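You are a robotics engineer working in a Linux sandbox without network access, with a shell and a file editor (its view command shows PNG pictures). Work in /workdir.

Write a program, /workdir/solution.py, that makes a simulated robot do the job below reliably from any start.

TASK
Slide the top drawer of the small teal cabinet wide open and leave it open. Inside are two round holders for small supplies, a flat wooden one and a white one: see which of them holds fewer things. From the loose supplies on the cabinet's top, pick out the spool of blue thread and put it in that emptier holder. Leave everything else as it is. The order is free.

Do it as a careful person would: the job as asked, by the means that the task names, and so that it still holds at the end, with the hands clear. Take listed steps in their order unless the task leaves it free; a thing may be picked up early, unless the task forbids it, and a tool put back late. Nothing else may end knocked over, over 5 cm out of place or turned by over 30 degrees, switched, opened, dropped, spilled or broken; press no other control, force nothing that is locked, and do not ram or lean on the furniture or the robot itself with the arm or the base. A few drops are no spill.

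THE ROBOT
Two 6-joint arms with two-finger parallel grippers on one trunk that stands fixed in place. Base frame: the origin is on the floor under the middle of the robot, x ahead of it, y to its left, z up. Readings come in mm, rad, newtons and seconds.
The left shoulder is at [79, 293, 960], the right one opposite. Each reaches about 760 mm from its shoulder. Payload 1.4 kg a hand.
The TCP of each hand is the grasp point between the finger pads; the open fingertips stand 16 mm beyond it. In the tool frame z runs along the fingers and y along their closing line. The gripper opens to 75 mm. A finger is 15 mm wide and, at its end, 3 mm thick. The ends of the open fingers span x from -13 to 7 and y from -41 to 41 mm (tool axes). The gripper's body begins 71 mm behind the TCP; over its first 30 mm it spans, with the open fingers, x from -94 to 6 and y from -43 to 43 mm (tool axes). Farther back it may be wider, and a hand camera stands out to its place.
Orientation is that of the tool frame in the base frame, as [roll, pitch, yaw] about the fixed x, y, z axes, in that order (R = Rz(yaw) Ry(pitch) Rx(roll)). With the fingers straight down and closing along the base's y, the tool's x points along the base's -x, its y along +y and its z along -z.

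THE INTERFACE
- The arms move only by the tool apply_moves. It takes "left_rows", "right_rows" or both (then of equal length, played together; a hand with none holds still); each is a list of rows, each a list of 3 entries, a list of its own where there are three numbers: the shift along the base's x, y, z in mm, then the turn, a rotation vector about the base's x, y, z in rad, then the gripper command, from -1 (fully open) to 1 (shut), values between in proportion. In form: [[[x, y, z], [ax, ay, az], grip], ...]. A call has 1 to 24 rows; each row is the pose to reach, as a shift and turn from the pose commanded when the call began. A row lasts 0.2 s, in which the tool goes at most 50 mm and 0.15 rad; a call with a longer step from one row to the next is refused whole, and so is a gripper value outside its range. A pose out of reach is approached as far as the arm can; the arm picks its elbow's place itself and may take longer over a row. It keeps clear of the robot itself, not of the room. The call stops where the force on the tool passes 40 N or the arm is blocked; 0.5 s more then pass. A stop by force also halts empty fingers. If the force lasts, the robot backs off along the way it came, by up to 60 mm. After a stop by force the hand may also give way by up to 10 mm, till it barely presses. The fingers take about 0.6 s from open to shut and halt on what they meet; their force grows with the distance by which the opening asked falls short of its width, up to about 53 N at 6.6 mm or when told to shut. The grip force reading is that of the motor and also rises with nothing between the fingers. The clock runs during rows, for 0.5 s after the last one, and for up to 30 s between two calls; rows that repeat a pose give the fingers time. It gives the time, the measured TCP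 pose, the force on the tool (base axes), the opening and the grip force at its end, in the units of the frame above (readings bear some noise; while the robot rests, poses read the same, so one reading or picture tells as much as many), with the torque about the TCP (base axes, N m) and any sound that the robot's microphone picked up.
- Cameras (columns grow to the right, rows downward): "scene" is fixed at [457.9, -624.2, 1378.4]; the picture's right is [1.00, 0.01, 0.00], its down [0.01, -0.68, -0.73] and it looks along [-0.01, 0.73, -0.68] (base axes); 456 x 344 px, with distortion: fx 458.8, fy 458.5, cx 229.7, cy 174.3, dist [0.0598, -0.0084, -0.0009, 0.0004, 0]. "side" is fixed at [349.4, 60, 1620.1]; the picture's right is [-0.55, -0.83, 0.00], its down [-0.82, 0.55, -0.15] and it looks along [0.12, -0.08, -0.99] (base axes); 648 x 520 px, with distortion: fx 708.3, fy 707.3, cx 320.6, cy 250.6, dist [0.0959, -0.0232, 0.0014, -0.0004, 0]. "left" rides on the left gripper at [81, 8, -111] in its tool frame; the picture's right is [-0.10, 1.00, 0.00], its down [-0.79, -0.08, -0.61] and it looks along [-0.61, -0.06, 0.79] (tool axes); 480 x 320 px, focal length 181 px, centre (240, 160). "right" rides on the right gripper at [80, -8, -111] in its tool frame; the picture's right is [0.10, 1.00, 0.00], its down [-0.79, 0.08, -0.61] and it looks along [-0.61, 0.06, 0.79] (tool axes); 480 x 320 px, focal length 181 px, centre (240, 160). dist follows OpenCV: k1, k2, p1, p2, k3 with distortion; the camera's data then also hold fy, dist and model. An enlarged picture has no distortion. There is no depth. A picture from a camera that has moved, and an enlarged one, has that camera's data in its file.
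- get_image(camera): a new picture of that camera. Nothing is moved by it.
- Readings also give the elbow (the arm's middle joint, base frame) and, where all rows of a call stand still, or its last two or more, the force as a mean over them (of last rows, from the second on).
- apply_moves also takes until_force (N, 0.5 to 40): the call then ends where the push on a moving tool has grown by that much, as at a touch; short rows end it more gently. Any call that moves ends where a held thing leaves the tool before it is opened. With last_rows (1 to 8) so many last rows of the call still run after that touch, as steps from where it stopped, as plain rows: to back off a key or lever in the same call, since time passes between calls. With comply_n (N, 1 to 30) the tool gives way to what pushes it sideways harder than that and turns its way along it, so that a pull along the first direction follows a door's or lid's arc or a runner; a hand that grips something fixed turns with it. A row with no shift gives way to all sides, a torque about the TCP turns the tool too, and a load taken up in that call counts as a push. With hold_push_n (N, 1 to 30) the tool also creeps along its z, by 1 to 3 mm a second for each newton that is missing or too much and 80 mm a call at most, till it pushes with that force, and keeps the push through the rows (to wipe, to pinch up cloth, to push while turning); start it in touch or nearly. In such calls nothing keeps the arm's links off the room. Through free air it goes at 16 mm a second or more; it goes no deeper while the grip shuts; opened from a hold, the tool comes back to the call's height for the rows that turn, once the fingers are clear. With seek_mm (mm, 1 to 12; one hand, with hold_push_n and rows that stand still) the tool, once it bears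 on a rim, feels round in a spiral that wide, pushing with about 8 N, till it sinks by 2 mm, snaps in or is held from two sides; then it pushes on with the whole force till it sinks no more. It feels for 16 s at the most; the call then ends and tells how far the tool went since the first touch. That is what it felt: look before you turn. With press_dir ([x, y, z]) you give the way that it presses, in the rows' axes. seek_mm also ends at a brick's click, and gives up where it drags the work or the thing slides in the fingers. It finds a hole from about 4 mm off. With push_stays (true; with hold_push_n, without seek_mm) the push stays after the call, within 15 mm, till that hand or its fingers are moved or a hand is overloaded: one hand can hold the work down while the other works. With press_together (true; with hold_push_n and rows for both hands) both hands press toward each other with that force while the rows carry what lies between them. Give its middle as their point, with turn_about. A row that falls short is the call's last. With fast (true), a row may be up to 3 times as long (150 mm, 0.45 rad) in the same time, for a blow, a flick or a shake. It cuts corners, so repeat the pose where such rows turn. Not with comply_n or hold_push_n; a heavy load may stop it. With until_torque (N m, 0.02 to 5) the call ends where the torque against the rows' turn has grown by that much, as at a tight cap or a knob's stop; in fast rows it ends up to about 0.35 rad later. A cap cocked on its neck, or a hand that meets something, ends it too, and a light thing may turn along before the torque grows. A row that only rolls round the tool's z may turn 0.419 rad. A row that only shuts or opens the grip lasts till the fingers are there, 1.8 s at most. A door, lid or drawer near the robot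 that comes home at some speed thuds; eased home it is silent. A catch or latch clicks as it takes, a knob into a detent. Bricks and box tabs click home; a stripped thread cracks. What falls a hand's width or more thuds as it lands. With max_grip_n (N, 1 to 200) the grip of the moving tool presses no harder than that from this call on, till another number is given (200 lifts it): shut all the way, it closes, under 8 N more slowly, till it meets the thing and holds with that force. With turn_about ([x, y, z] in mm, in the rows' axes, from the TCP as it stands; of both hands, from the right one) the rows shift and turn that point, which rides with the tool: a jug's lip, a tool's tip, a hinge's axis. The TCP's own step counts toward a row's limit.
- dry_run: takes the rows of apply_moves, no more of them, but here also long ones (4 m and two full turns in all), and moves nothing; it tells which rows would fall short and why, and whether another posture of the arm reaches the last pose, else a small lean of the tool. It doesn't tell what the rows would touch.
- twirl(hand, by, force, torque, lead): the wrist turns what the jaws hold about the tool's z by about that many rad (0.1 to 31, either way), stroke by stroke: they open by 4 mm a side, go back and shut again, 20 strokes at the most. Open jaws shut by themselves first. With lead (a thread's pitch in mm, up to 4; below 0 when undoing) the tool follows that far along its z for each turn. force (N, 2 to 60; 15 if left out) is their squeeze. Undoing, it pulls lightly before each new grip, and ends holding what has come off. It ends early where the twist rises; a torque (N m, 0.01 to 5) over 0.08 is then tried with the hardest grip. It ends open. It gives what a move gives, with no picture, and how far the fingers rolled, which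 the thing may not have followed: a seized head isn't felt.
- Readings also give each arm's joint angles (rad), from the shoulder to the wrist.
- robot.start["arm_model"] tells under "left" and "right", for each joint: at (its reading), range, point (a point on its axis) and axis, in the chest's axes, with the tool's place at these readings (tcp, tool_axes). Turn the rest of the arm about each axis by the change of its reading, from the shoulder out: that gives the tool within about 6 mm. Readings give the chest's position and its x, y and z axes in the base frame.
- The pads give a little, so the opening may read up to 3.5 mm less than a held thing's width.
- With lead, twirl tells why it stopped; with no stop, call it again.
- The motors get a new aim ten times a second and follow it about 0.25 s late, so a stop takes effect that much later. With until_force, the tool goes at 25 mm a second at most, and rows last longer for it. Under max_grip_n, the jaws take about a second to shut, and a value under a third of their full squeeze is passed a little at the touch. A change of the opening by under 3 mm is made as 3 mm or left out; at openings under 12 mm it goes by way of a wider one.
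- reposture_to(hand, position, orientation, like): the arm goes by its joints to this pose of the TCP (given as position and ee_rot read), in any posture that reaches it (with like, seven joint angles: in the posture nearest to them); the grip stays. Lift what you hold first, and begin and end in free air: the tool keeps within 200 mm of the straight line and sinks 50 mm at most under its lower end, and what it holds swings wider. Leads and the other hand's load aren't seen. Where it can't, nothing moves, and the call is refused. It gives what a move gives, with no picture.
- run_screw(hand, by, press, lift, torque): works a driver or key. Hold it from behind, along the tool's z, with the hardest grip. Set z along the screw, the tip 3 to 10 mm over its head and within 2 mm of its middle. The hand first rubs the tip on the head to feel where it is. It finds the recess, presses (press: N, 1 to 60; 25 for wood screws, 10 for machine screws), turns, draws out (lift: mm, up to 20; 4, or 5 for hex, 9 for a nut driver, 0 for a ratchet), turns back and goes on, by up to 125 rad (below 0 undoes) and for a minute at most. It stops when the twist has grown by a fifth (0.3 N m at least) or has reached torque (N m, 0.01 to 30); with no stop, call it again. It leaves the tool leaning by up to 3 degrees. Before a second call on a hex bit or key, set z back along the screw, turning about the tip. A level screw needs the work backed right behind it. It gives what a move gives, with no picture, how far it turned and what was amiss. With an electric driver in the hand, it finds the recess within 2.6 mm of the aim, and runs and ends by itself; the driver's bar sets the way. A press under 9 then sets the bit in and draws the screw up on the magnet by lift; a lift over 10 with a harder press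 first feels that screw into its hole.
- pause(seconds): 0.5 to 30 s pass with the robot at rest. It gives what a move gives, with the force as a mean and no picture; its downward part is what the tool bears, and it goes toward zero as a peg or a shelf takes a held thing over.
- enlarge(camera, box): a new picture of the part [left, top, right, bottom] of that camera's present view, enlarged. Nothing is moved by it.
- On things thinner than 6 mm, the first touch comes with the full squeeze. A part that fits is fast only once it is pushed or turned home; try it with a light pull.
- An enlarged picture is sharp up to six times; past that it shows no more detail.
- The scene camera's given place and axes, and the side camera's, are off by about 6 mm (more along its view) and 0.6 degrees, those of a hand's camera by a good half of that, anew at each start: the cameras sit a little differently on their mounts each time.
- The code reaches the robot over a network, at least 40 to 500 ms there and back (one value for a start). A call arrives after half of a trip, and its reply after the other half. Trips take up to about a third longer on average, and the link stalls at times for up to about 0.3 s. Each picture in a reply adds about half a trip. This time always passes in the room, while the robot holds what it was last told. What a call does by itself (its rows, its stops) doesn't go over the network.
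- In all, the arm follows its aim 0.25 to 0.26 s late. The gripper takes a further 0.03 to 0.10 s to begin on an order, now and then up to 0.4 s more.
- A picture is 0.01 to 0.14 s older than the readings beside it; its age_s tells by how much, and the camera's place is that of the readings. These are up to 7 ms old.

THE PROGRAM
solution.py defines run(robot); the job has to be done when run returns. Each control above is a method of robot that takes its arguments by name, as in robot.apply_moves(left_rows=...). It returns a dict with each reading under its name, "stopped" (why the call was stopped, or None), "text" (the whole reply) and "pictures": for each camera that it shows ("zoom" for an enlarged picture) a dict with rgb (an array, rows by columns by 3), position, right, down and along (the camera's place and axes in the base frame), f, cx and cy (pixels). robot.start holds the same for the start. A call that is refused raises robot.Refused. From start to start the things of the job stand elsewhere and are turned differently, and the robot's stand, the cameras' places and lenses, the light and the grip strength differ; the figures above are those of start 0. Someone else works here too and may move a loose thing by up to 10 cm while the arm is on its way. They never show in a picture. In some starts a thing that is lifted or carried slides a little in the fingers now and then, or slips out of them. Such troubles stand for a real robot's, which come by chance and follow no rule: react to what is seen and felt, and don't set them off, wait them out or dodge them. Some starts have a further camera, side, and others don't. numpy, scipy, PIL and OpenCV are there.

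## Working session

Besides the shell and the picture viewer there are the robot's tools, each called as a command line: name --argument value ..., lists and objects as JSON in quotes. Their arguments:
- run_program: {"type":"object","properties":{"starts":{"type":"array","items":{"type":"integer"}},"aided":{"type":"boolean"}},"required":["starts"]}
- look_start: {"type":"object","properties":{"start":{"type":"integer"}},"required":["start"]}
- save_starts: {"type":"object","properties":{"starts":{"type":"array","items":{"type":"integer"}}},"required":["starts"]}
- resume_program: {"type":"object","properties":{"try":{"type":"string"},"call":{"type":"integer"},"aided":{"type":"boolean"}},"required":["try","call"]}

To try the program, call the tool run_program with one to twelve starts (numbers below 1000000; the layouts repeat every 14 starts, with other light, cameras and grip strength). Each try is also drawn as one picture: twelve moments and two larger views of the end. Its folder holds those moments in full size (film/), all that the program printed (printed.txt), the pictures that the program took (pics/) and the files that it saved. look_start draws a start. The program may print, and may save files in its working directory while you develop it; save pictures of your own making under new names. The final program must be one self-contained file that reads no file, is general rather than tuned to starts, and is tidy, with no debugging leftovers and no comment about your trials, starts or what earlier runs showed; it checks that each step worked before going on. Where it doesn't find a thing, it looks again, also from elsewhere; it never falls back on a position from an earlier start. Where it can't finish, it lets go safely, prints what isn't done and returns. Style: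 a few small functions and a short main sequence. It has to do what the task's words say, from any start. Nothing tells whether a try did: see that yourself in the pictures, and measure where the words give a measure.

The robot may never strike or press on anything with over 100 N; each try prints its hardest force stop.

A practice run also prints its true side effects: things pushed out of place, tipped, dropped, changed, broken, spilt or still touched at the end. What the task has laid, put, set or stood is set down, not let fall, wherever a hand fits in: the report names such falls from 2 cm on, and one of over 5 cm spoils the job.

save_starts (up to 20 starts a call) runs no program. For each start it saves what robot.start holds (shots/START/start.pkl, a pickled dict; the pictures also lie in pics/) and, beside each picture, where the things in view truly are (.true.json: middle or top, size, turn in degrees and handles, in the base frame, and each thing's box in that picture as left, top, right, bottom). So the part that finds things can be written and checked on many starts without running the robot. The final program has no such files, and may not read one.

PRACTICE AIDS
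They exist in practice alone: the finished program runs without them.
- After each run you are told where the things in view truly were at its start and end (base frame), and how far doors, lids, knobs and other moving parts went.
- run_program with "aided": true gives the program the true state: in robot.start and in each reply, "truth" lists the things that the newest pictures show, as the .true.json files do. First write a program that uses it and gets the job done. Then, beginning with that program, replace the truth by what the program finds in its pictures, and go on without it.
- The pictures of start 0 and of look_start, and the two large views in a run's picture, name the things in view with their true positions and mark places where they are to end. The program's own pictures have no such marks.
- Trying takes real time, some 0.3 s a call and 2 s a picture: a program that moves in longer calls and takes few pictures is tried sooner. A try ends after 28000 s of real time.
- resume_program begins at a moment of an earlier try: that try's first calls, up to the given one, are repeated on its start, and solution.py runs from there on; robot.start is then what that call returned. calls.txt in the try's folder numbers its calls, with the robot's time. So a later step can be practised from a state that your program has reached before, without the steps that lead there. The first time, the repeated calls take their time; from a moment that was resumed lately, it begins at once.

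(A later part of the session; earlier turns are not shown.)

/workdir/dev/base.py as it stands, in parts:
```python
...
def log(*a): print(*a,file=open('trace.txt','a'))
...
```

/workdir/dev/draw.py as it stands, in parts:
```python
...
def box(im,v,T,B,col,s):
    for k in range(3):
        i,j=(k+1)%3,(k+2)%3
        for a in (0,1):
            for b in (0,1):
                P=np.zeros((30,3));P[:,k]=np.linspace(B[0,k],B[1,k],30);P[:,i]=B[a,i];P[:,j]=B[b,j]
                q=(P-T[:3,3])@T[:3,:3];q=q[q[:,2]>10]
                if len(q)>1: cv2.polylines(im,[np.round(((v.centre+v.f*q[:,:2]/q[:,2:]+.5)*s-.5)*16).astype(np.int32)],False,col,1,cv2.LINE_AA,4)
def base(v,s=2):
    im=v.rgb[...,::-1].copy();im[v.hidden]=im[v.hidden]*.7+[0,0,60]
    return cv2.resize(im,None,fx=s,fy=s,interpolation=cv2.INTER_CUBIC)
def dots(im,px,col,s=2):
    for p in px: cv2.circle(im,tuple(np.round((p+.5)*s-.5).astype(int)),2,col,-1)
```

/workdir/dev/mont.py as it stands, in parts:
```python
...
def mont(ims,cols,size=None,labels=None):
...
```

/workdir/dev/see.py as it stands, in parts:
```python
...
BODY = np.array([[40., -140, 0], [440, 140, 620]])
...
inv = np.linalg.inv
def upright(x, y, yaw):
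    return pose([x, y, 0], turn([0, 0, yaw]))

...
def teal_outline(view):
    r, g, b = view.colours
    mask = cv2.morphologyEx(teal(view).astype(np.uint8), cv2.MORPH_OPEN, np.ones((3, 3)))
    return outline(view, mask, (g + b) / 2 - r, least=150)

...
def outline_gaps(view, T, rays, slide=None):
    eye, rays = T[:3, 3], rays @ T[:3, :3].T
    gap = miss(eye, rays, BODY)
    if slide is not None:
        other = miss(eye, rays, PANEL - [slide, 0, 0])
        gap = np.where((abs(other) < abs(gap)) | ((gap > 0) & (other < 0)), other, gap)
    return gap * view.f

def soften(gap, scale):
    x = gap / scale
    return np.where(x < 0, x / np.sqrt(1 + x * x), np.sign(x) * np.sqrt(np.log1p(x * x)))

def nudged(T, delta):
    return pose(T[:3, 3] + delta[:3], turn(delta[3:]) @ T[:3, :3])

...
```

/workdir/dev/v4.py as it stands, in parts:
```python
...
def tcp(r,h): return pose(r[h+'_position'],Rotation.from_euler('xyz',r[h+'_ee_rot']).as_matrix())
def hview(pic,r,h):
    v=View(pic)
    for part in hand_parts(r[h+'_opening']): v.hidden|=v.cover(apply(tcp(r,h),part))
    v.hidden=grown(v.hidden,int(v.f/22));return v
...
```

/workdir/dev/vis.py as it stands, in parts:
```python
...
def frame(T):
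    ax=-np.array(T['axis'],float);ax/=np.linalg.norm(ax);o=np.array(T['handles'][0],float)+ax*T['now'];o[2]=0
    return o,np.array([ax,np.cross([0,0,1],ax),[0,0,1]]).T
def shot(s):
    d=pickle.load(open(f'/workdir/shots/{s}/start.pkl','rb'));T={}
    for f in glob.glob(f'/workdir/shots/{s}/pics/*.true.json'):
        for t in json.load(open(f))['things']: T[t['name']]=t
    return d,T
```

```bash
cd /workdir && cat dev/v4.py dev/v5.py dev/vis.py dev/kin.py dev/draw.py dev/mont.py; cat dev/e5.py
```

```text
import time,sys,os,pickle
from see import *
from vis import shot,frame
np.set_printoptions(precision=2, suppress=True, linewidth=200)
def tcp(r,h): return pose(r[h+'_position'],Rotation.from_euler('xyz',r[h+'_ee_rot']).as_matrix())
def hview(pic,r,h):
    v=View(pic)
    for part in hand_parts(r[h+'_opening']): v.hidden|=v.cover(apply(tcp(r,h),part))
    v.hidden=grown(v.hidden,int(v.f/22));return v
def rough(views):
    A,b=np.diag([0,0,1.]),np.array([0,0,550.])
    for v in views:
        y,x=np.nonzero(teal(v))
        if len(x)>300:
            ray=v.T[:3,:3]@v.rays([np.median(x),np.median(y)]);M=np.eye(3)-np.outer(ray,ray);A=A+M;b=b+M@v.T[:3,3]
    return np.linalg.solve(A,b)
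if __name__=='__main__':
  for s in sorted(map(int,os.listdir('../shots'))):
    d,T=shot(s);o,R=frame(T['top stationery cabinet drawer']);tr=np.array([o[0],o[1],np.arctan2(R[1,0],R[0,0])])
    P=d['pictures'];views=[View(P['scene']),hview(P['left'],d,'left'),hview(P['right'],d,'right')];doubts=[(7,.011),(7,.05),(7,.05)]
    t=time.time();m=rough(views);be=np.arctan2(m[1],m[0]);out=[]
    for yaw in be+np.array([0,-.5,.5]):
        g=np.array([m[0]-120*np.cos(yaw),m[1]-120*np.sin(yaw),yaw]);out.append(fit_cabinet(views,doubts,g))
    c,dl,ok,cost=min(out,key=lambda x:x[3])
    print(s,(c-tr)*[1,1,57.3],round(ok,2),np.array([o[3] for o in out]).round(),'L',dl[1]*np.repeat([7,2.9],3),round(time.time()-t,1))
from v4 import *
import draw
from mont import mont
ims=[]
for s in (16,8,0):
    d,T=shot(s);o,R=frame(T['top stationery cabinet drawer']);tr=np.array([o[0],o[1],np.arctan2(R[1,0],R[0,0])])
    P=d['pictures'];views=[View(P['scene']),hview(P['left'],d,'left'),hview(P['right'],d,'right')];doubts=[(7,.011),(7,.05),(7,.05)]
    c,dl,ok,cost=fit_cabinet(views,doubts,tr)
    for v,x,sg in zip(views,dl,doubts):
        im=draw.base(v);draw.box(im,v,inv(upright(*c))@nudged(v.T,x*np.repeat(sg,3)),BODY,(0,255,255),2);draw.dots(im,teal_outline(v),(255,0,255));ims.append(im)
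cv2.imwrite('../viz/a.png',mont(ims,3,(640,440)))
import numpy as np,cv2,pickle,json,glob,os
from scipy.spatial.transform import Rotation as Rot
from scipy.optimize import least_squares
from scipy.ndimage import map_coordinates
np.set_printoptions(precision=2, suppress=True, linewidth=200)
def rv(v): return Rot.from_rotvec(v).as_matrix()
class Cam:
    def __init__(s,pic):
        s.rgb=np.asarray(pic['rgb']);s.f=pic['f'];s.c=np.array([pic['cx'],pic['cy']])-0.5
        s.p=np.array(pic['position'],float);U,_,V=np.linalg.svd(np.array([pic['right'],pic['down'],pic['along']]).T);s.R=U@V
        if 'dist' in pic:
            K=np.array([[pic['f'],0,s.c[0]],[0,pic['fy'],s.c[1]],[0,0,1]]);K2=K.copy();K2[1,1]=s.f
            s.rgb=cv2.undistort(s.rgb,K,np.array(pic['dist'],float),None,K2)
    def proj(s,P,d=np.zeros(6)):
        q=(np.asarray(P,float)-s.p-d[:3])@(rv(d[3:])@s.R)
        return s.c+s.f*q[...,:2]/np.maximum(q[...,2:],1)
    def hit(s,uv,z):
        r=np.append((np.array(uv,float)-s.c)/s.f,1)@s.R.T
        return s.p+r*(z-s.p[2])/r[2]
def frame(T):
    ax=-np.array(T['axis'],float);ax/=np.linalg.norm(ax);o=np.array(T['handles'][0],float)+ax*T['now'];o[2]=0
    return o,np.array([ax,np.cross([0,0,1],ax),[0,0,1]]).T
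def shot(s):
    d=pickle.load(open(f'/workdir/shots/{s}/start.pkl','rb'));T={}
    for f in glob.glob(f'/workdir/shots/{s}/pics/*.true.json'):
        for t in json.load(open(f))['things']: T[t['name']]=t
    return d,T
import numpy as np,pickle
from scipy.spatial.transform import Rotation as Rot
from scipy.optimize import least_squares
def rv(v): return Rot.from_rotvec(v).as_matrix()
class Kin:
    def __init__(s,start,hand):
        m=start['arm_model'][hand]; s.at=np.array(m['at']); s.rng=np.array(m['range'])
        s.c=np.array(start['chest position'])
        s.pt=np.array(m['point'])+s.c; s.ax=np.array(m['axis']); s.tcp=np.array(m['tcp'])+s.c; s.R=np.array(m['tool_axes']).T
        s.free=[0,1,3,4,5,6]
    def fk(s,q):
        R=np.eye(3);t=np.zeros(3);pts=[]
        for i in range(7):
            pts.append(R@s.pt[i]+t)
            if i==2: continue
            r=rv(s.ax[i]/np.linalg.norm(s.ax[i])*(q[i]-s.at[i]))
            t=t+R@(s.pt[i]-r@s.pt[i]);R=R@r
        return R@s.tcp+t,R@s.R,np.array(pts)
    def ik(s,p,R,q0=None):
        q0=s.at if q0 is None else q0
        def full(x):
            q=np.zeros(7);q[s.free]=x;return q
        def res(x):
            a,b,_=s.fk(full(x));return np.r_[a-p,300*Rot.from_matrix(b@R.T).as_rotvec()]
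        lo,hi=s.rng[s.free].T
        r=least_squares(res,np.clip(q0[s.free],lo+1e-3,hi-1e-3),bounds=(lo,hi),max_nfev=40)
        q=full(r.x);return q,np.linalg.norm(r.fun),np.minimum(r.x-lo,hi-r.x)
def tool(az,tilt,roll):
    "fingers lean by tilt from straight down toward azimuth az; roll about tool z"
    R0=np.diag([-1.,1,-1])
    return rv([0,0,az])@rv([0,-tilt,0])@R0@rv([0,0,roll])
import cv2,numpy as np
def box(im,v,T,B,col,s):
    for k in range(3):
        i,j=(k+1)%3,(k+2)%3
        for a in (0,1):
            for b in (0,1):
                P=np.zeros((30,3));P[:,k]=np.linspace(B[0,k],B[1,k],30);P[:,i]=B[a,i];P[:,j]=B[b,j]
                q=(P-T[:3,3])@T[:3,:3];q=q[q[:,2]>10]
                if len(q)>1: cv2.polylines(im,[np.round(((v.centre+v.f*q[:,:2]/q[:,2:]+.5)*s-.5)*16).astype(np.int32)],False,col,1,cv2.LINE_AA,4)
def base(v,s=2):
    im=v.rgb[...,::-1].copy();im[v.hidden]=im[v.hidden]*.7+[0,0,60]
    return cv2.resize(im,None,fx=s,fy=s,interpolation=cv2.INTER_CUBIC)
def dots(im,px,col,s=2):
    for p in px: cv2.circle(im,tuple(np.round((p+.5)*s-.5).astype(int)),2,col,-1)
import sys,cv2,numpy as np
def mont(ims,cols,size=None,labels=None):
    if size is None: size=(max(i.shape[1] for i in ims),max(i.shape[0] for i in ims))
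    rows=(len(ims)+cols-1)//cols
    out=np.zeros((rows*size[1],cols*size[0],3),np.uint8)
    for k,i in enumerate(ims):
        s=min(size[0]/i.shape[1],size[1]/i.shape[0])
        j=cv2.resize(i,None,fx=s,fy=s,interpolation=cv2.INTER_AREA if s<1 else cv2.INTER_CUBIC)[:size[1],:size[0]].copy()
        if labels: cv2.putText(j,str(labels[k]),(4,18),0,0.55,(0,0,0),3);cv2.putText(j,str(labels[k]),(4,18),0,0.55,(255,255,0),1)
        out[(k//cols)*size[1]:(k//cols)*size[1]+j.shape[0],(k%cols)*size[0]:(k%cols)*size[0]+j.shape[1]]=j
    return out
if __name__=='__main__':
    out=sys.argv[1];cols=int(sys.argv[2]);w,h=map(int,sys.argv[3].split('x'))
    fs=sys.argv[4:]
    cv2.imwrite(out,mont([cv2.imread(f) for f in fs],cols,(w,h),['/'.join([f.split('/')[-3],f.split('/')[-1][:-4]]) if f.count('/')>1 else f for f in fs]))
def run(robot):
    b=Bot(robot)
    def see(tag):
        out=[]
        for c in ('left','side'):
            r=b.call('get_image',camera=c);T={t['name']:t for t in r['truth']}
            if 'button dish' in T: out=[np.array(T['button dish']['centre'])+[T['top stationery cabinet drawer']['now'],0,0],T['button dish']['yaw']]
        print(tag,b.last['time'],b.last['left_position'],b.truth('cabinet drawer')['now'],out)
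    try:
        b.grip['left']=1
        see('resumed')
        p,_=b.pose('left')
        for s,t in ((25,35),(50,35),(80,35)):
            r=b.move('left',p+[-s,0,0],None,step=2,tag='pull');see('pull')
    finally: b.save()
```

```bash
cd /workdir && cat dev/e3.py; cat dev/e6.py; python3 - <<'E'
import pickle,numpy as np
L=pickle.load(open('runs/006_start8/log.pkl','rb'))
for t,r in L: print(t, list(r.get('pictures',{}).keys()), r.get('time'), 'truth' in r)
print(L[0][1]['truth'])
E
```

```text
def zoom(b,h,p,mm):
    pic=b.call('get_image',camera=h)['pictures'][h]
    d=np.array(p)-pic['position'];z=d@pic['along'];u=pic['cx']+pic['f']*d@pic['right']/z;v=pic['cy']+pic['f']*d@pic['down']/z
    w=min(240,max(40,pic['f']*mm/z));hh=w*2/3
    u=np.clip(u,w,480-w);v=np.clip(v,hh,320-hh)
    b.call('enlarge',camera=h,box=[int(u-w),int(v-hh),int(u+w),int(v+hh)])
def run(robot):
    b=Bot(robot)
    try:
        dr=b.truth('cabinet drawer');H=np.array(dr['handles'][0]);ax=np.array(dr['axis']);ax/=np.linalg.norm(ax)
        yaw=np.degrees(np.arctan2(-ax[1],-ax[0]));lat=np.cross([0,0,1],-ax)
        h,o,sg=('left','right',1) if H[1]>-10 else ('right','left',-1)
        b.move(o,[290,-300*sg,960],tool(0,10,0),tag='park')
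        b.move(h,H+ax*110+lat*40*sg+[0,0,300],tool(yaw,15,45*sg),tag='look0')
        b.call('get_image',camera=h)
        b.move(h,H+ax*110+lat*0*sg+[0,0,250],tool(yaw,20,90*sg),tag='look1')
        b.call('get_image',camera=h)
        R=tool(yaw,35,90*sg)@rv([0,np.radians(-10),0])
        b.move(h,H-R[:,2]*70,R,grip=0,tag='pre')
        b.call('get_image',camera=h)
        b.move(h,H,R,step=12,tag='in')
        b.move(h,H,R,tag='in2')
        b.call('get_image',camera=h)
        b.move(h,grip=1,hold=3,tag='shut',max_grip_n=25)
        b.call('get_image',camera=h)
        p,_=b.pose(h)
        full=min(305,(H[0]-215)/-ax[0])
        for s,t in [(100,20),(200,5),(full,-5)]:
            r=b.move(h,p+ax*s,tool(yaw,t,90*sg),step=12,tag='pull');log(b.truth('cabinet drawer')['now'],[l for l in r['text'].split('\n') if 'reach' in l or 'sound' in l])
        b.call('get_image',camera=h)
        b.move(h,grip=0.45,hold=3,tag='open')
        p,R=b.pose(h)
        b.move(h,p+[0,0,50]-ax*5,tag='back',step=12);log(b.truth('cabinet drawer')['now'])
        b.move(h,p+[0,0,170]-ax*110,tool(yaw,0,90*sg),grip=-1,tag='up')
        C=p-ax*121;C[2]=535
        zoom(b,h,C,150)
        b.move(h,C+[0,0,200]-ax*100,tool(yaw-20*sg,0,0),tag='over')
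        zoom(b,h,C,150)
        b.move(h,C+[0,0,230]-ax*150,tool(yaw-20*sg,20,0),tag='over2')
        b.call('get_image',camera=h)
        b.move(h,[290,300*sg,960],tool(0,10,0),tag='away')
        S=np.array(b.truth('spool')['centre']);h,sg=('left',1) if S[1]>0 else ('right',-1)
        az=np.degrees(np.arctan2(S[1]-300*sg,S[0]-60));R=tool(az,45,0)
        for back,up in ((120,100),(70,20)):
            b.move(h,S-R[:,2]*back+[0,0,up],R,tag='spool')
            zoom(b,h,S,60)
        b.move(h,S-R[:,2]*150+[0,0,100],R,tag='spool')
        b.move(h,[290,300*sg,960],tool(0,10,0),tag='away')
        b.call('get_image',camera='side');r=b.call('get_image',camera='scene')
    finally: b.save()
def run(robot):
    b=Bot(robot)
    try:
        b.move('right',[290,-300,1000],tool(0,20,0))
        b.move('left',[420,250,950],tool(20,65,0))
        for g in (-1,0,0.7):
            b.move('left',grip=g,hold=3)
            b.call('get_image',camera='left')
            b.call('enlarge',camera='left',box=[100,110,400,310])
        b.move('left',[400,100,1000],tool(-60,60,0),grip=-1)
        b.call('get_image',camera='left')
        b.move('left',[420,100,800],tool(0,0,0),grip=-1)
        b.call('get_image',camera='scene');b.call('get_image',camera='side')
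    finally: b.save()
start ['scene', 'right', 'left', 'side'] 0.0 True
park [] 2.7 True
look0 [] 5.2 True
get_image ['right'] None True
look1 [] 8.1 True
get_image ['right'] None True
pre [] 11.0 True
get_image ['right'] None True
in [] 13.7 True
in2 [] 14.9 True
get_image ['right'] None True
shut [] 18.4 True
get_image ['right'] None True
pull [] 21.7 True
pull [] 24.8 True
pull [] 27.9 True
get_image ['right'] None True
open [] 30.2 True
back [] 32.2 True
up [] 34.5 True
get_image ['right'] None True
enlarge ['zoom'] None True
over [] 38.6 True
get_image ['right'] None True
enlarge ['zoom'] None True
over2 [] 41.1 True
get_image ['right'] None True
away [] 45.1 True
spool [] 48.5 True
get_image ['right'] None True
enlarge ['zoom'] None True
spool [] 51.6 True
get_image ['right'] None True
enlarge ['zoom'] None True
spool [] 54.5 True
away [] 57.7 True
get_image ['side'] None True
get_image ['scene'] None True
[{'name': 'top stationery cabinet drawer', 'centre': [678.0, -40.0, 537.0], 'handles': [[520.0, -40.0, 552.0]], 'moves': 'slides', 'axis': [-1.0, 0.0, 0.0], 'now': 0.0, 'shut_open': [0.0, 315.0]}, {'name': 'thread spool', 'centre': [572.0, -28.0, 641.0], 'size': [28.0, 28.0, 43.0], 'yaw': 85.0, 'tilt': 0, 'foot_top_z': [620.0, 663.0]}, {'name': 'embossing folder lid', 'centre': [412.0, -375.0, 810.0], 'handles': [[350.0, -375.0, 810.0]], 'moves': 'turns', 'axis': [0.0, 1.0, 0.0], 'pivot': [471.0, -375.0, 810.0], 'now': -0.0, 'shut_open': [0.0, 78.0]}, {'name': 'press bed', 'centre': [416.0, -375.0, 804.0], 'moves': 'slides', 'axis': [1.0, 0.0, 0.0], 'now': 0.0, 'shut_open': [0.0, 165.0]}, {'name': 'cream note paper', 'centre': [255.0, -400.0, 760.0], 'corners': [[309.0, -470.0, 760.0], [309.0, -330.0, 760.0], [201.0, -330.0, 760.0], [201.0, -470.0, 760.0]], 'top_z':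 760.0, 'own_corners': [[201.0, -330.0, 760.0], [201.0, -470.0, 760.0], [309.0, -470.0, 760.0], [309.0, -330.0, 760.0]], 'lies_open': 1.0}, {'name': 'steel roller', 'centre': [500.0, -375.0, 829.0], 'moves': 'turns', 'axis': [0.0, -1.0, 0.0], 'pivot': [500.0, -375.0, 829.0], 'now': 0.0, 'shut_open': [0.0, 360.0]}, {'name': 'crank embossing press', 'centre': [500.0, -375.0, 822.0], 'size': [156.0, 300.0, 124.0], 'yaw': -90.0, 'tilt': 0, 'foot_top_z': [760.0, 884.0]}, {'name': 'press crank', 'centre': [500.0, -477.0, 891.0], 'handles': [[500.0, -493.0, 915.0]], 'moves': 'turns', 'axis': [0.0, -1.0, 0.0], 'pivot': [500.0, -459.0, 855.0], 'now': 0.0, 'shut_open': [0.0, 360.0]}, {'name': 'eraser', 'centre': [674.0, -100.0, 626.0], 'size': [62.0, 22.0, 12.0], 'yaw': -90.0, 'tilt': 0, 'foot_top_z': [620.0, 632.0]}]
```

View /workdir/runs/006_start8/film.png

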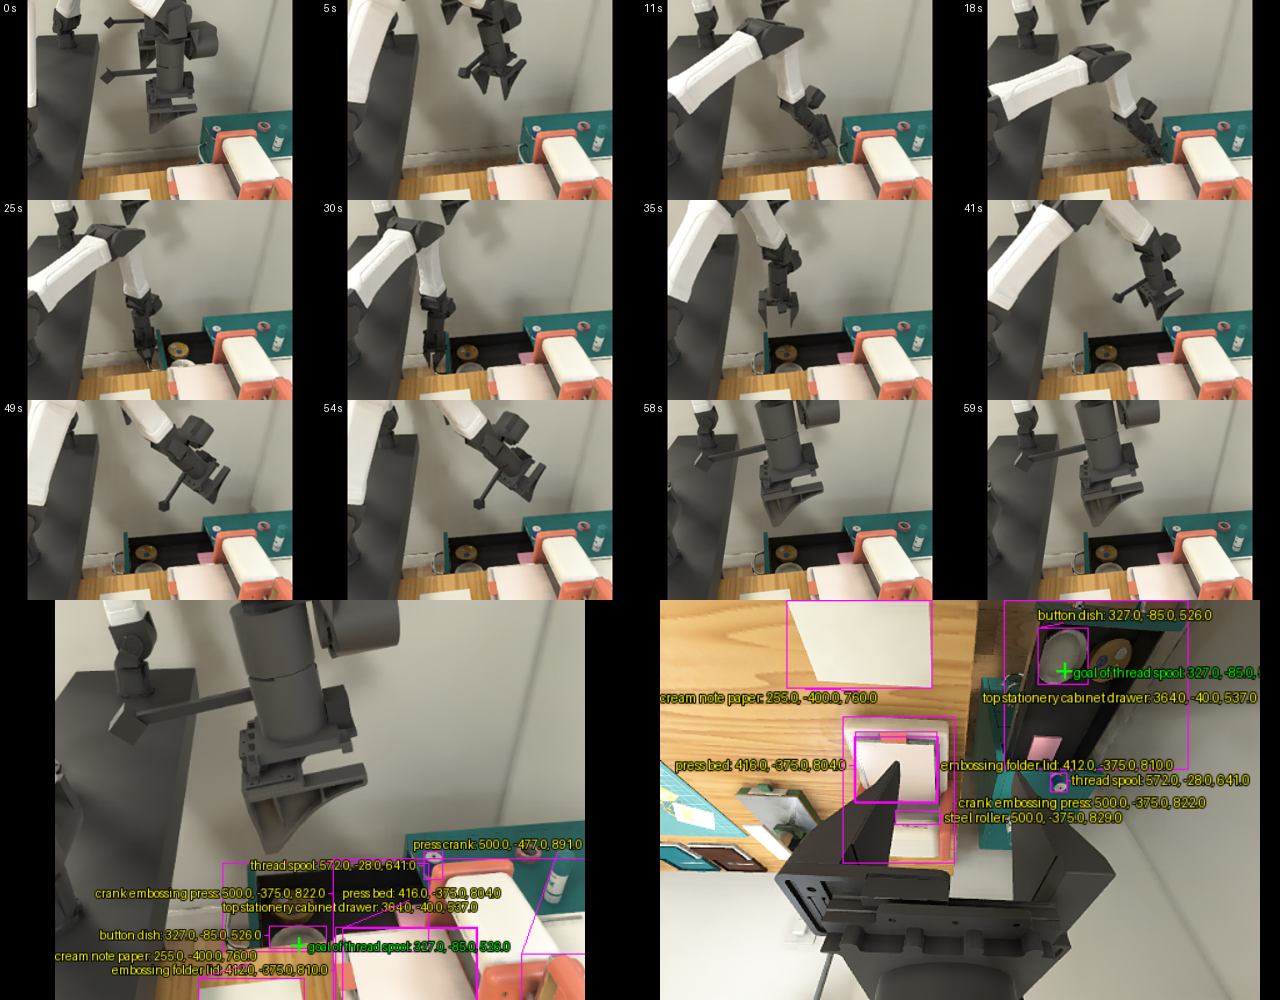

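```bash
cd /workdir && ls runs/006_start8/pics | grep png | tr '\n' ' '; python3 dev/mont.py viz/a.png 4 480x320 $(ls runs/006_start8/pics/*.png | grep -v -e side -e scene | head -16)
```

```text
000_left.png 000_right.png 000_scene.png 000_side.png 004_right.png 006_right.png 009_right.png 012_right.png 015_right.png 020_right.png 025_right.png 026_zoom.png 029_right.png 030_zoom.png 033_right.png 037_right.png 038_zoom.png 040_right.png 041_zoom.png 045_side.png 046_scene.png 
```

View /workdir/viz/a.png

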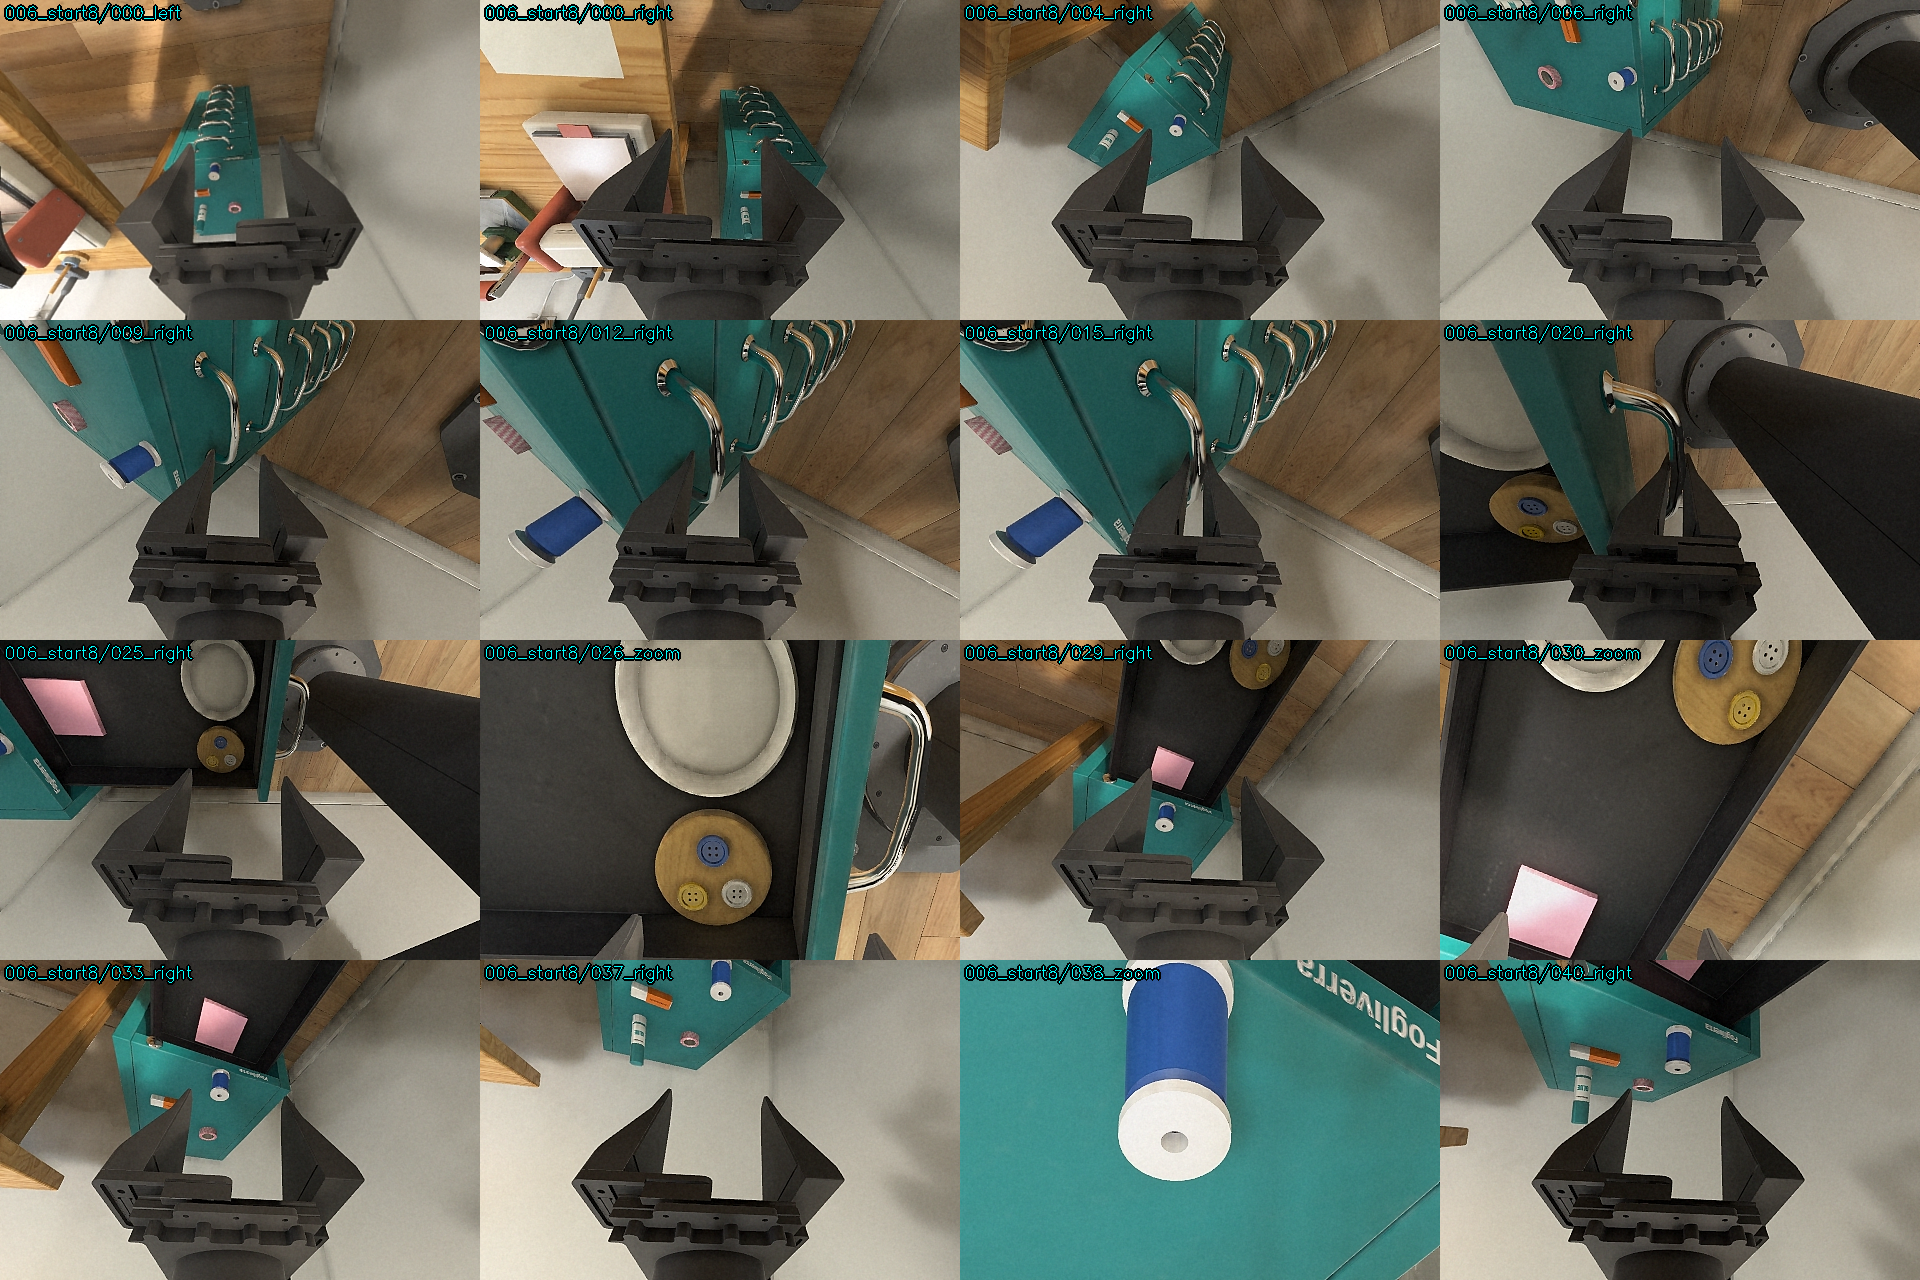

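```bash
cd /workdir && python3 dev/mont.py viz/a.png 2 960x640 runs/006_start8/pics/004_right.png runs/006_start8/pics/006_right.png runs/006_start4/pics/004_left.png runs/006_start4/pics/009_left.png
```

```text
(no output)
```

View /workdir/viz/a.png

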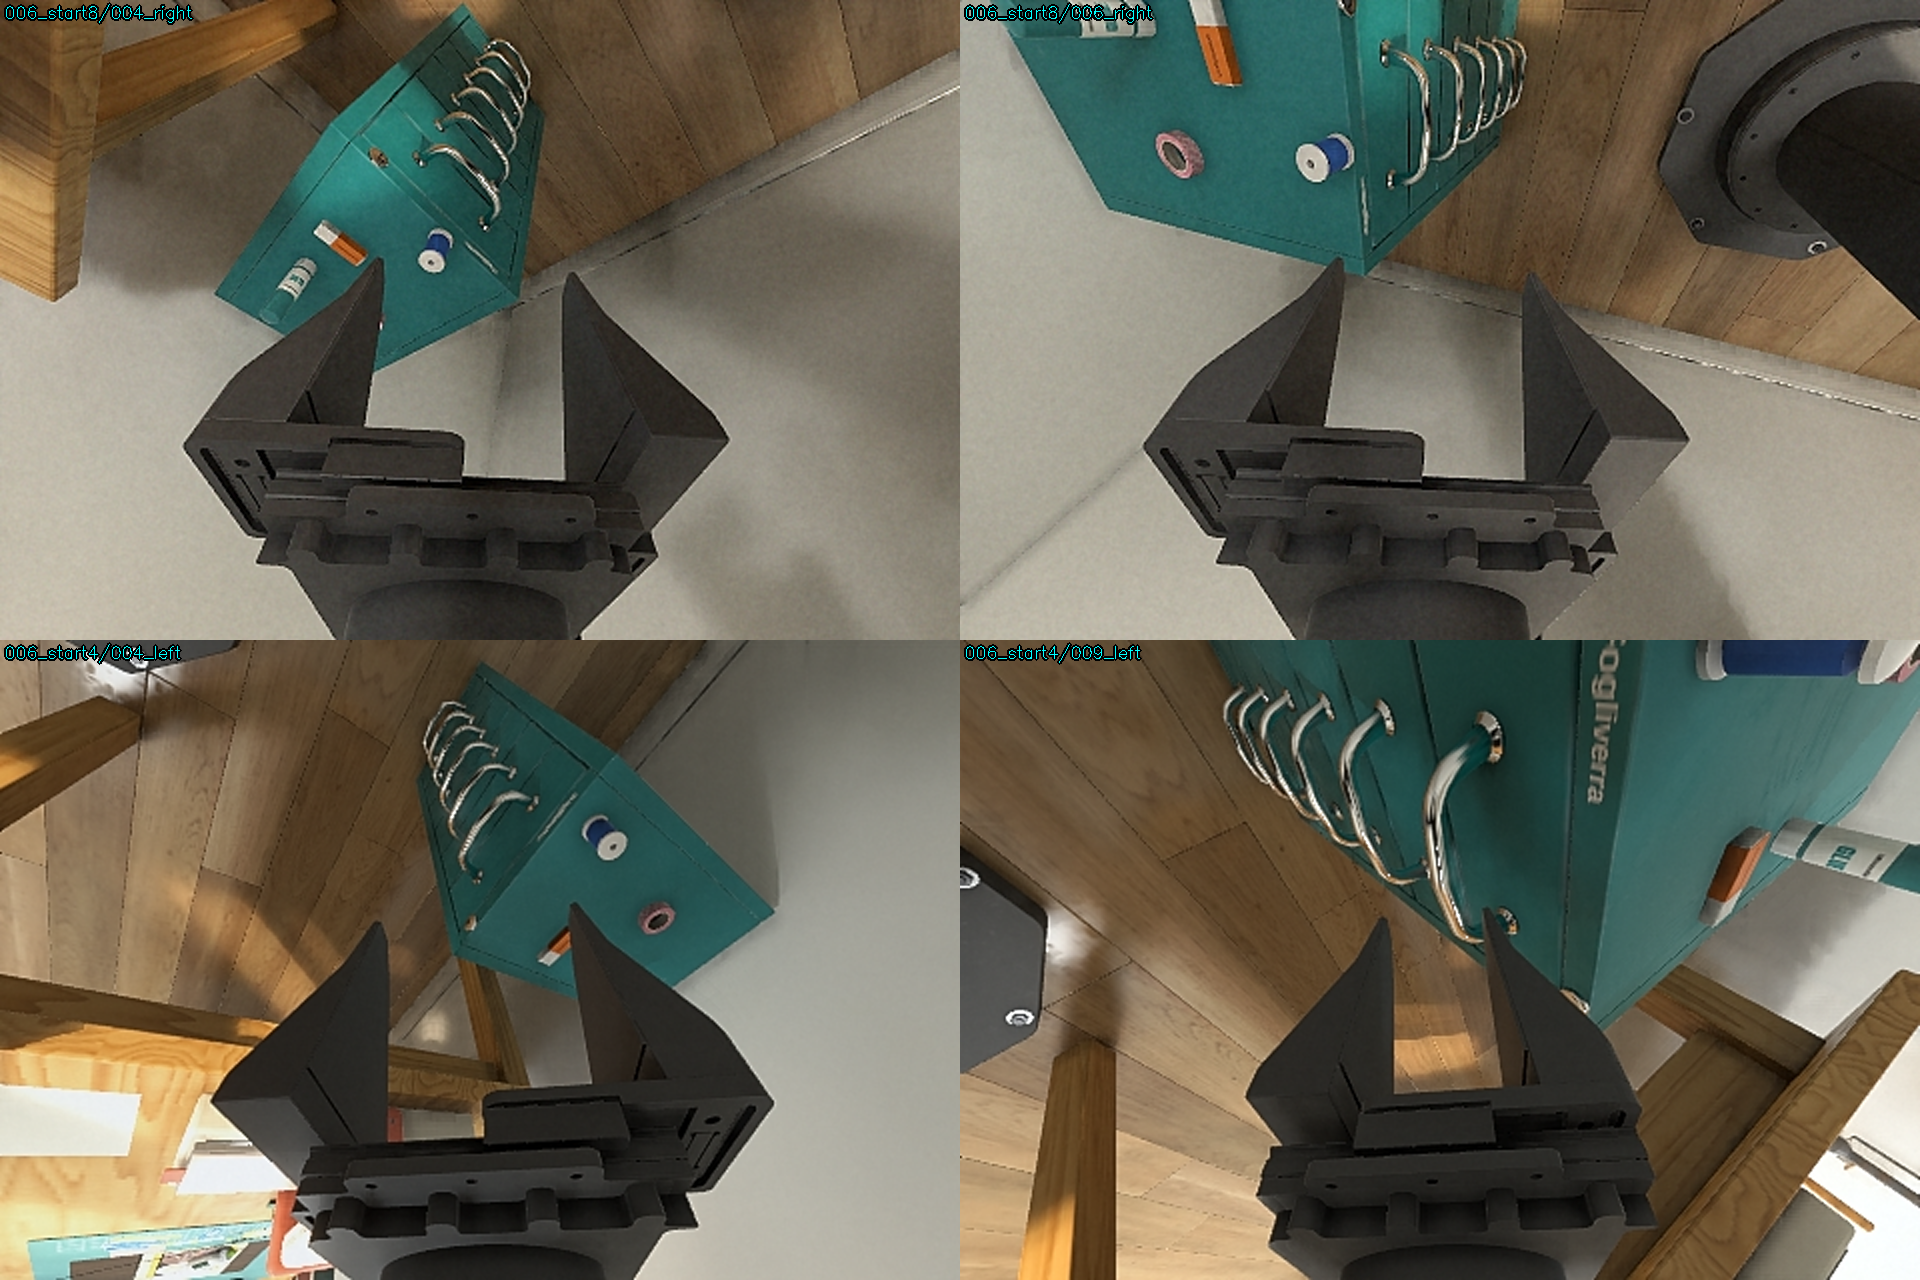

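```bash
cd /workdir/dev && cat > data.py <<'E'
import pickle,glob,numpy as np
from vis import frame
def load(run):
    """list of (tag,hand,picture,reading,truth) for the hand pictures of a run, and the cabinet's true x,y,yaw"""
    L=pickle.load(open(f'/workdir/runs/{run}/log.pkl','rb'));out=[];T={};last=None;tag='start';cab=None;hand=None
    for t,r in L:
        for x in r.get('truth') or []: T[x['name']]=x
        if cab is None and 'top stationery cabinet drawer' in T:
            o,R=frame(T['top stationery cabinet drawer']);cab=np.array([o[0],o[1],np.arctan2(R[1,0],R[0,0])])
        if 'left_position' in r: last=r;tag=t
        for c,p in r.get('pictures',{}).items():
            if c in('left','right'): hand=c
            if c in('left','right','zoom'): out.append((tag+('_zoom' if c=='zoom' else ''),hand,p,last,dict(T)))
    return out,cab,L[0][1]
RUNS=['005_start0','005_start3']+[f'006_start{s}' for s in (2,4,5,6,7,8,9,10,11,12,13)]
E
python3 - <<'E'
import sys;sys.path.insert(0,'.')
from data import *
from vis import shot
import pickle
np.set_printoptions(precision=1,suppress=True,linewidth=200)
d,T=shot(0)
print(T.keys())
m=d['arm_model']['left']
for i in range(7): print(np.array(m['point'][i]),np.round(m['axis'][i],2),np.round(m['range'][i],2),m['at'][i])
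print(m['tcp'])
for s in range(14):
    d,T=shot(s);o,R=frame(T['top stationery cabinet drawer'])
    print(s,[(n[:5],((np.array(T[n]['centre'])-o)@R)[:2].round().tolist()) for n in T if any(k in n for k in('spool','glue','eraser','tape')) and 'goal' not in n and 'centre' in T[n]])
E
```

```text
dict_keys(['top stationery cabinet drawer', 'thread spool', 'embossing folder lid', 'press bed', 'steel roller', 'crank embossing press', 'cream note paper', 'press crank', 'eraser', 'glue stick', 'pink washi tape roll'])
[ 60.  300.  -40.9] [ 0.  0. -1.] [-2.6  3. ] 0.34907
[ 78.8 293.1   0. ] [0.3 0.9 0. ] [-1.5  2.1] 0.43459
[ 78.8 293.1   0. ] [0. 0. 0.] [0. 0.] 0.0
[183.2 255.1 239.5] [0.3 0.9 0. ] [0. 3.] 1.83661
[395.6 177.8 127.4] [0.3 0.9 0. ] [-1.5  1.5] 0.86376
[433.2 164.2  53.7] [ 0.9 -0.3  0. ] [0.  3.1] 1.57464
[396.3 177.7  18.1] [-0. -0.  1.] [-2.1  2.1] 0.34784
[353.3, 177.9, -113.2]
0 [('threa', [99.0, 107.0]), ('erase', [100.0, 1.0]), ('glue ', [180.0, -9.0]), ('pink ', [190.0, 101.0])]
1 [('threa', [64.0, 95.0]), ('erase', [100.0, -103.0]), ('glue ', [180.0, -113.0]), ('pink ', [190.0, -3.0])]
2 [('threa', [143.0, 3.0]), ('erase', [284.0, -61.0])]
3 [('threa', [68.0, 92.0]), ('erase', [142.0, -60.0]), ('glue ', [222.0, -70.0])]
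4 [('threa', [77.0, 81.0]), ('erase', [159.0, -60.0])]
5 [('threa', [78.0, 24.0]), ('erase', [154.0, -60.0]), ('glue ', [234.0, -70.0])]
6 [('threa', [95.0, -62.0])]
7 [('threa', [141.0, 123.0])]
8 [('threa', [52.0, 12.0]), ('erase', [154.0, -60.0])]
9 [('threa', [82.0, 5.0]), ('erase', [135.0, -60.0]), ('glue ', [215.0, -70.0])]
10 [('threa', [151.0, 13.0]), ('erase', [100.0, -25.0]), ('pink ', [190.0, 75.0]), ('glue ', [180.0, -35.0])]
11 [('threa', [82.0, 115.0]), ('erase', [100.0, -17.0])]
12 [('threa', [57.0, -74.0]), ('erase', [100.0, -118.0]), ('glue ', [180.0, -128.0]), ('pink ', [190.0, -18.0])]
13 [('threa', [97.0, 123.0]), ('erase', [100.0, -96.0]), ('glue ', [180.0, -106.0])]
```

```bash
cd /workdir/dev && cat > v6.py <<'E'
from v4 import *
from data import *
import draw
from mont import mont
# free the cabinet's dimensions on the two look pictures of each run
import see
items=[]
for run in RUNS:
    D,cab,st=load(run)
    for tag,h,p,r,T in D:
        if tag in('look0','look1'):
            v=hview(p,r,h);to=inv(upright(*cab));rays=v.rays(teal_outline(v));H=to@tcp(r,h);M=inv(tcp(r,h))@v.T
            x=np.zeros(6)
            f=lambda x:outline_gaps(v,nudged(H,x*np.repeat([6,.05],3))@M,rays)
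            for sc in(20,8,3,1): x=least_squares(lambda x:np.r_[.5*soften(f(x),sc),x],x).x
            g=f(x);print(run,tag,x*np.repeat([6,2.86],3),'in',np.mean(abs(g)<1).round(2),'rms',np.std(g[abs(g)<1.5]).round(2))
            items.append((v,H,M,rays,x))
ims=[]
for v,H,M,rays,x in items[:6]:
    im=draw.base(v);draw.box(im,v,nudged(H,x*np.repeat([6,.05],3))@M,BODY,(0,255,255),2);draw.dots(im,teal_outline(v),(255,0,255));ims.append(im)
cv2.imwrite('../viz/a.png',mont(ims,2,(960,640)))
def res(y):
    see.BODY=np.array([[40+y[0],-140-y[1],y[2]],[440+y[3],140+y[1],620+y[4]]])
    out=[]
    for (v,H,M,rays,_),x in zip(items,y[5:].reshape(-1,6)):
        out+=[.5*soften(see.outline_gaps(v,nudged(H,x*np.repeat([6,.05],3))@M,rays),1),x]
    return np.concatenate(out)
y=least_squares(res,np.r_[np.zeros(5),np.concatenate([i[4] for i in items])],max_nfev=12).x
print(y[:5])
E
python3 v6.py
```

```text
005_start0 look0 [-6.36 -8.62  5.96 -0.89  2.43  0.09] in 0.52 rms 0.27
005_start0 look1 [-0.37 -3.94  2.99 -1.77  2.08 -0.67] in 0.37 rms 0.36
005_start3 look0 [-3.81  0.07  3.47 -0.16 -1.02  2.13] in 0.47 rms 0.26
005_start3 look1 [-4.28  2.73  3.41 -0.46 -1.05  2.66] in 0.35 rms 0.3
006_start2 look0 [-1.45 -2.52 -1.67 -1.86 -0.57  1.73] in 0.45 rms 0.29
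006_start2 look1 [-0.36 -0.2   0.83 -1.47  0.19  1.35] in 0.25 rms 0.33
006_start4 look0 [ 2.27  3.73 -0.4   1.74  1.07 -4.62] in 0.46 rms 0.33
006_start4 look1 [ 1.99  0.1  -1.98  2.15  1.11 -4.04] in 0.38 rms 0.34
006_start5 look0 [ 2.7  -2.72 -0.09 -2.6   0.86  3.34] in 0.63 rms 0.24
006_start5 look1 [ 4.3  -2.68 -0.64 -3.25  0.32  3.23] in 0.36 rms 0.24
006_start6 look0 [-2.77  4.43  5.3   0.27  1.71  1.44] in 0.34 rms 0.33
006_start6 look1 [-0.02 -1.17  1.03  0.44  1.89  2.05] in 0.33 rms 0.36
006_start7 look0 [-2.16  0.07  5.8   2.64 -2.37 -0.99] in 0.45 rms 0.31
006_start7 look1 [-2.47  0.73  1.85  3.53 -1.88 -0.98] in 0.29 rms 0.22
006_start8 look0 [-3.78  0.91  5.04  2.24 -0.21 -2.32] in 0.55 rms 0.24
006_start8 look1 [-5.28 -0.32  2.05  2.42  0.17 -2.13] in 0.41 rms 0.12
006_start9 look0 [-2.28  3.83 -0.16 -1.23  1.12  1.41] in 0.54 rms 0.15
006_start9 look1 [-0.42  3.06 -2.11 -0.9   1.34  1.69] in 0.43 rms 0.23
006_start10 look0 [-0.7   4.07  3.06  2.45 -0.19 -0.78] in 0.54 rms 0.33
006_start10 look1 [ 0.98  2.37  0.62  2.5  -0.54 -0.53] in 0.4 rms 0.29
006_start11 look0 [ 2.49 -8.58 -0.7  -2.49  5.05 -0.42] in 0.48 rms 0.35
006_start11 look1 [ 1.95 -6.29 -5.4  -3.43  4.84 -0.43] in 0.37 rms 0.33
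006_start12 look0 [-0.95 -1.77  0.1  -1.24 -0.19  0.12] in 0.43 rms 0.3
006_start12 look1 [-1.12  0.27 -1.16 -1.29  0.23  0.14] in 0.28 rms 0.26
006_start13 look0 [-3.64 -3.15  3.61 -2.53  0.21  0.46] in 0.41 rms 0.31
006_start13 look1 [-5.05  0.21  2.01 -2.63  0.56  0.5 ] in 0.29 rms 0.25
[ -7.27  -4.81  19.15 -24.92   8.68]
```

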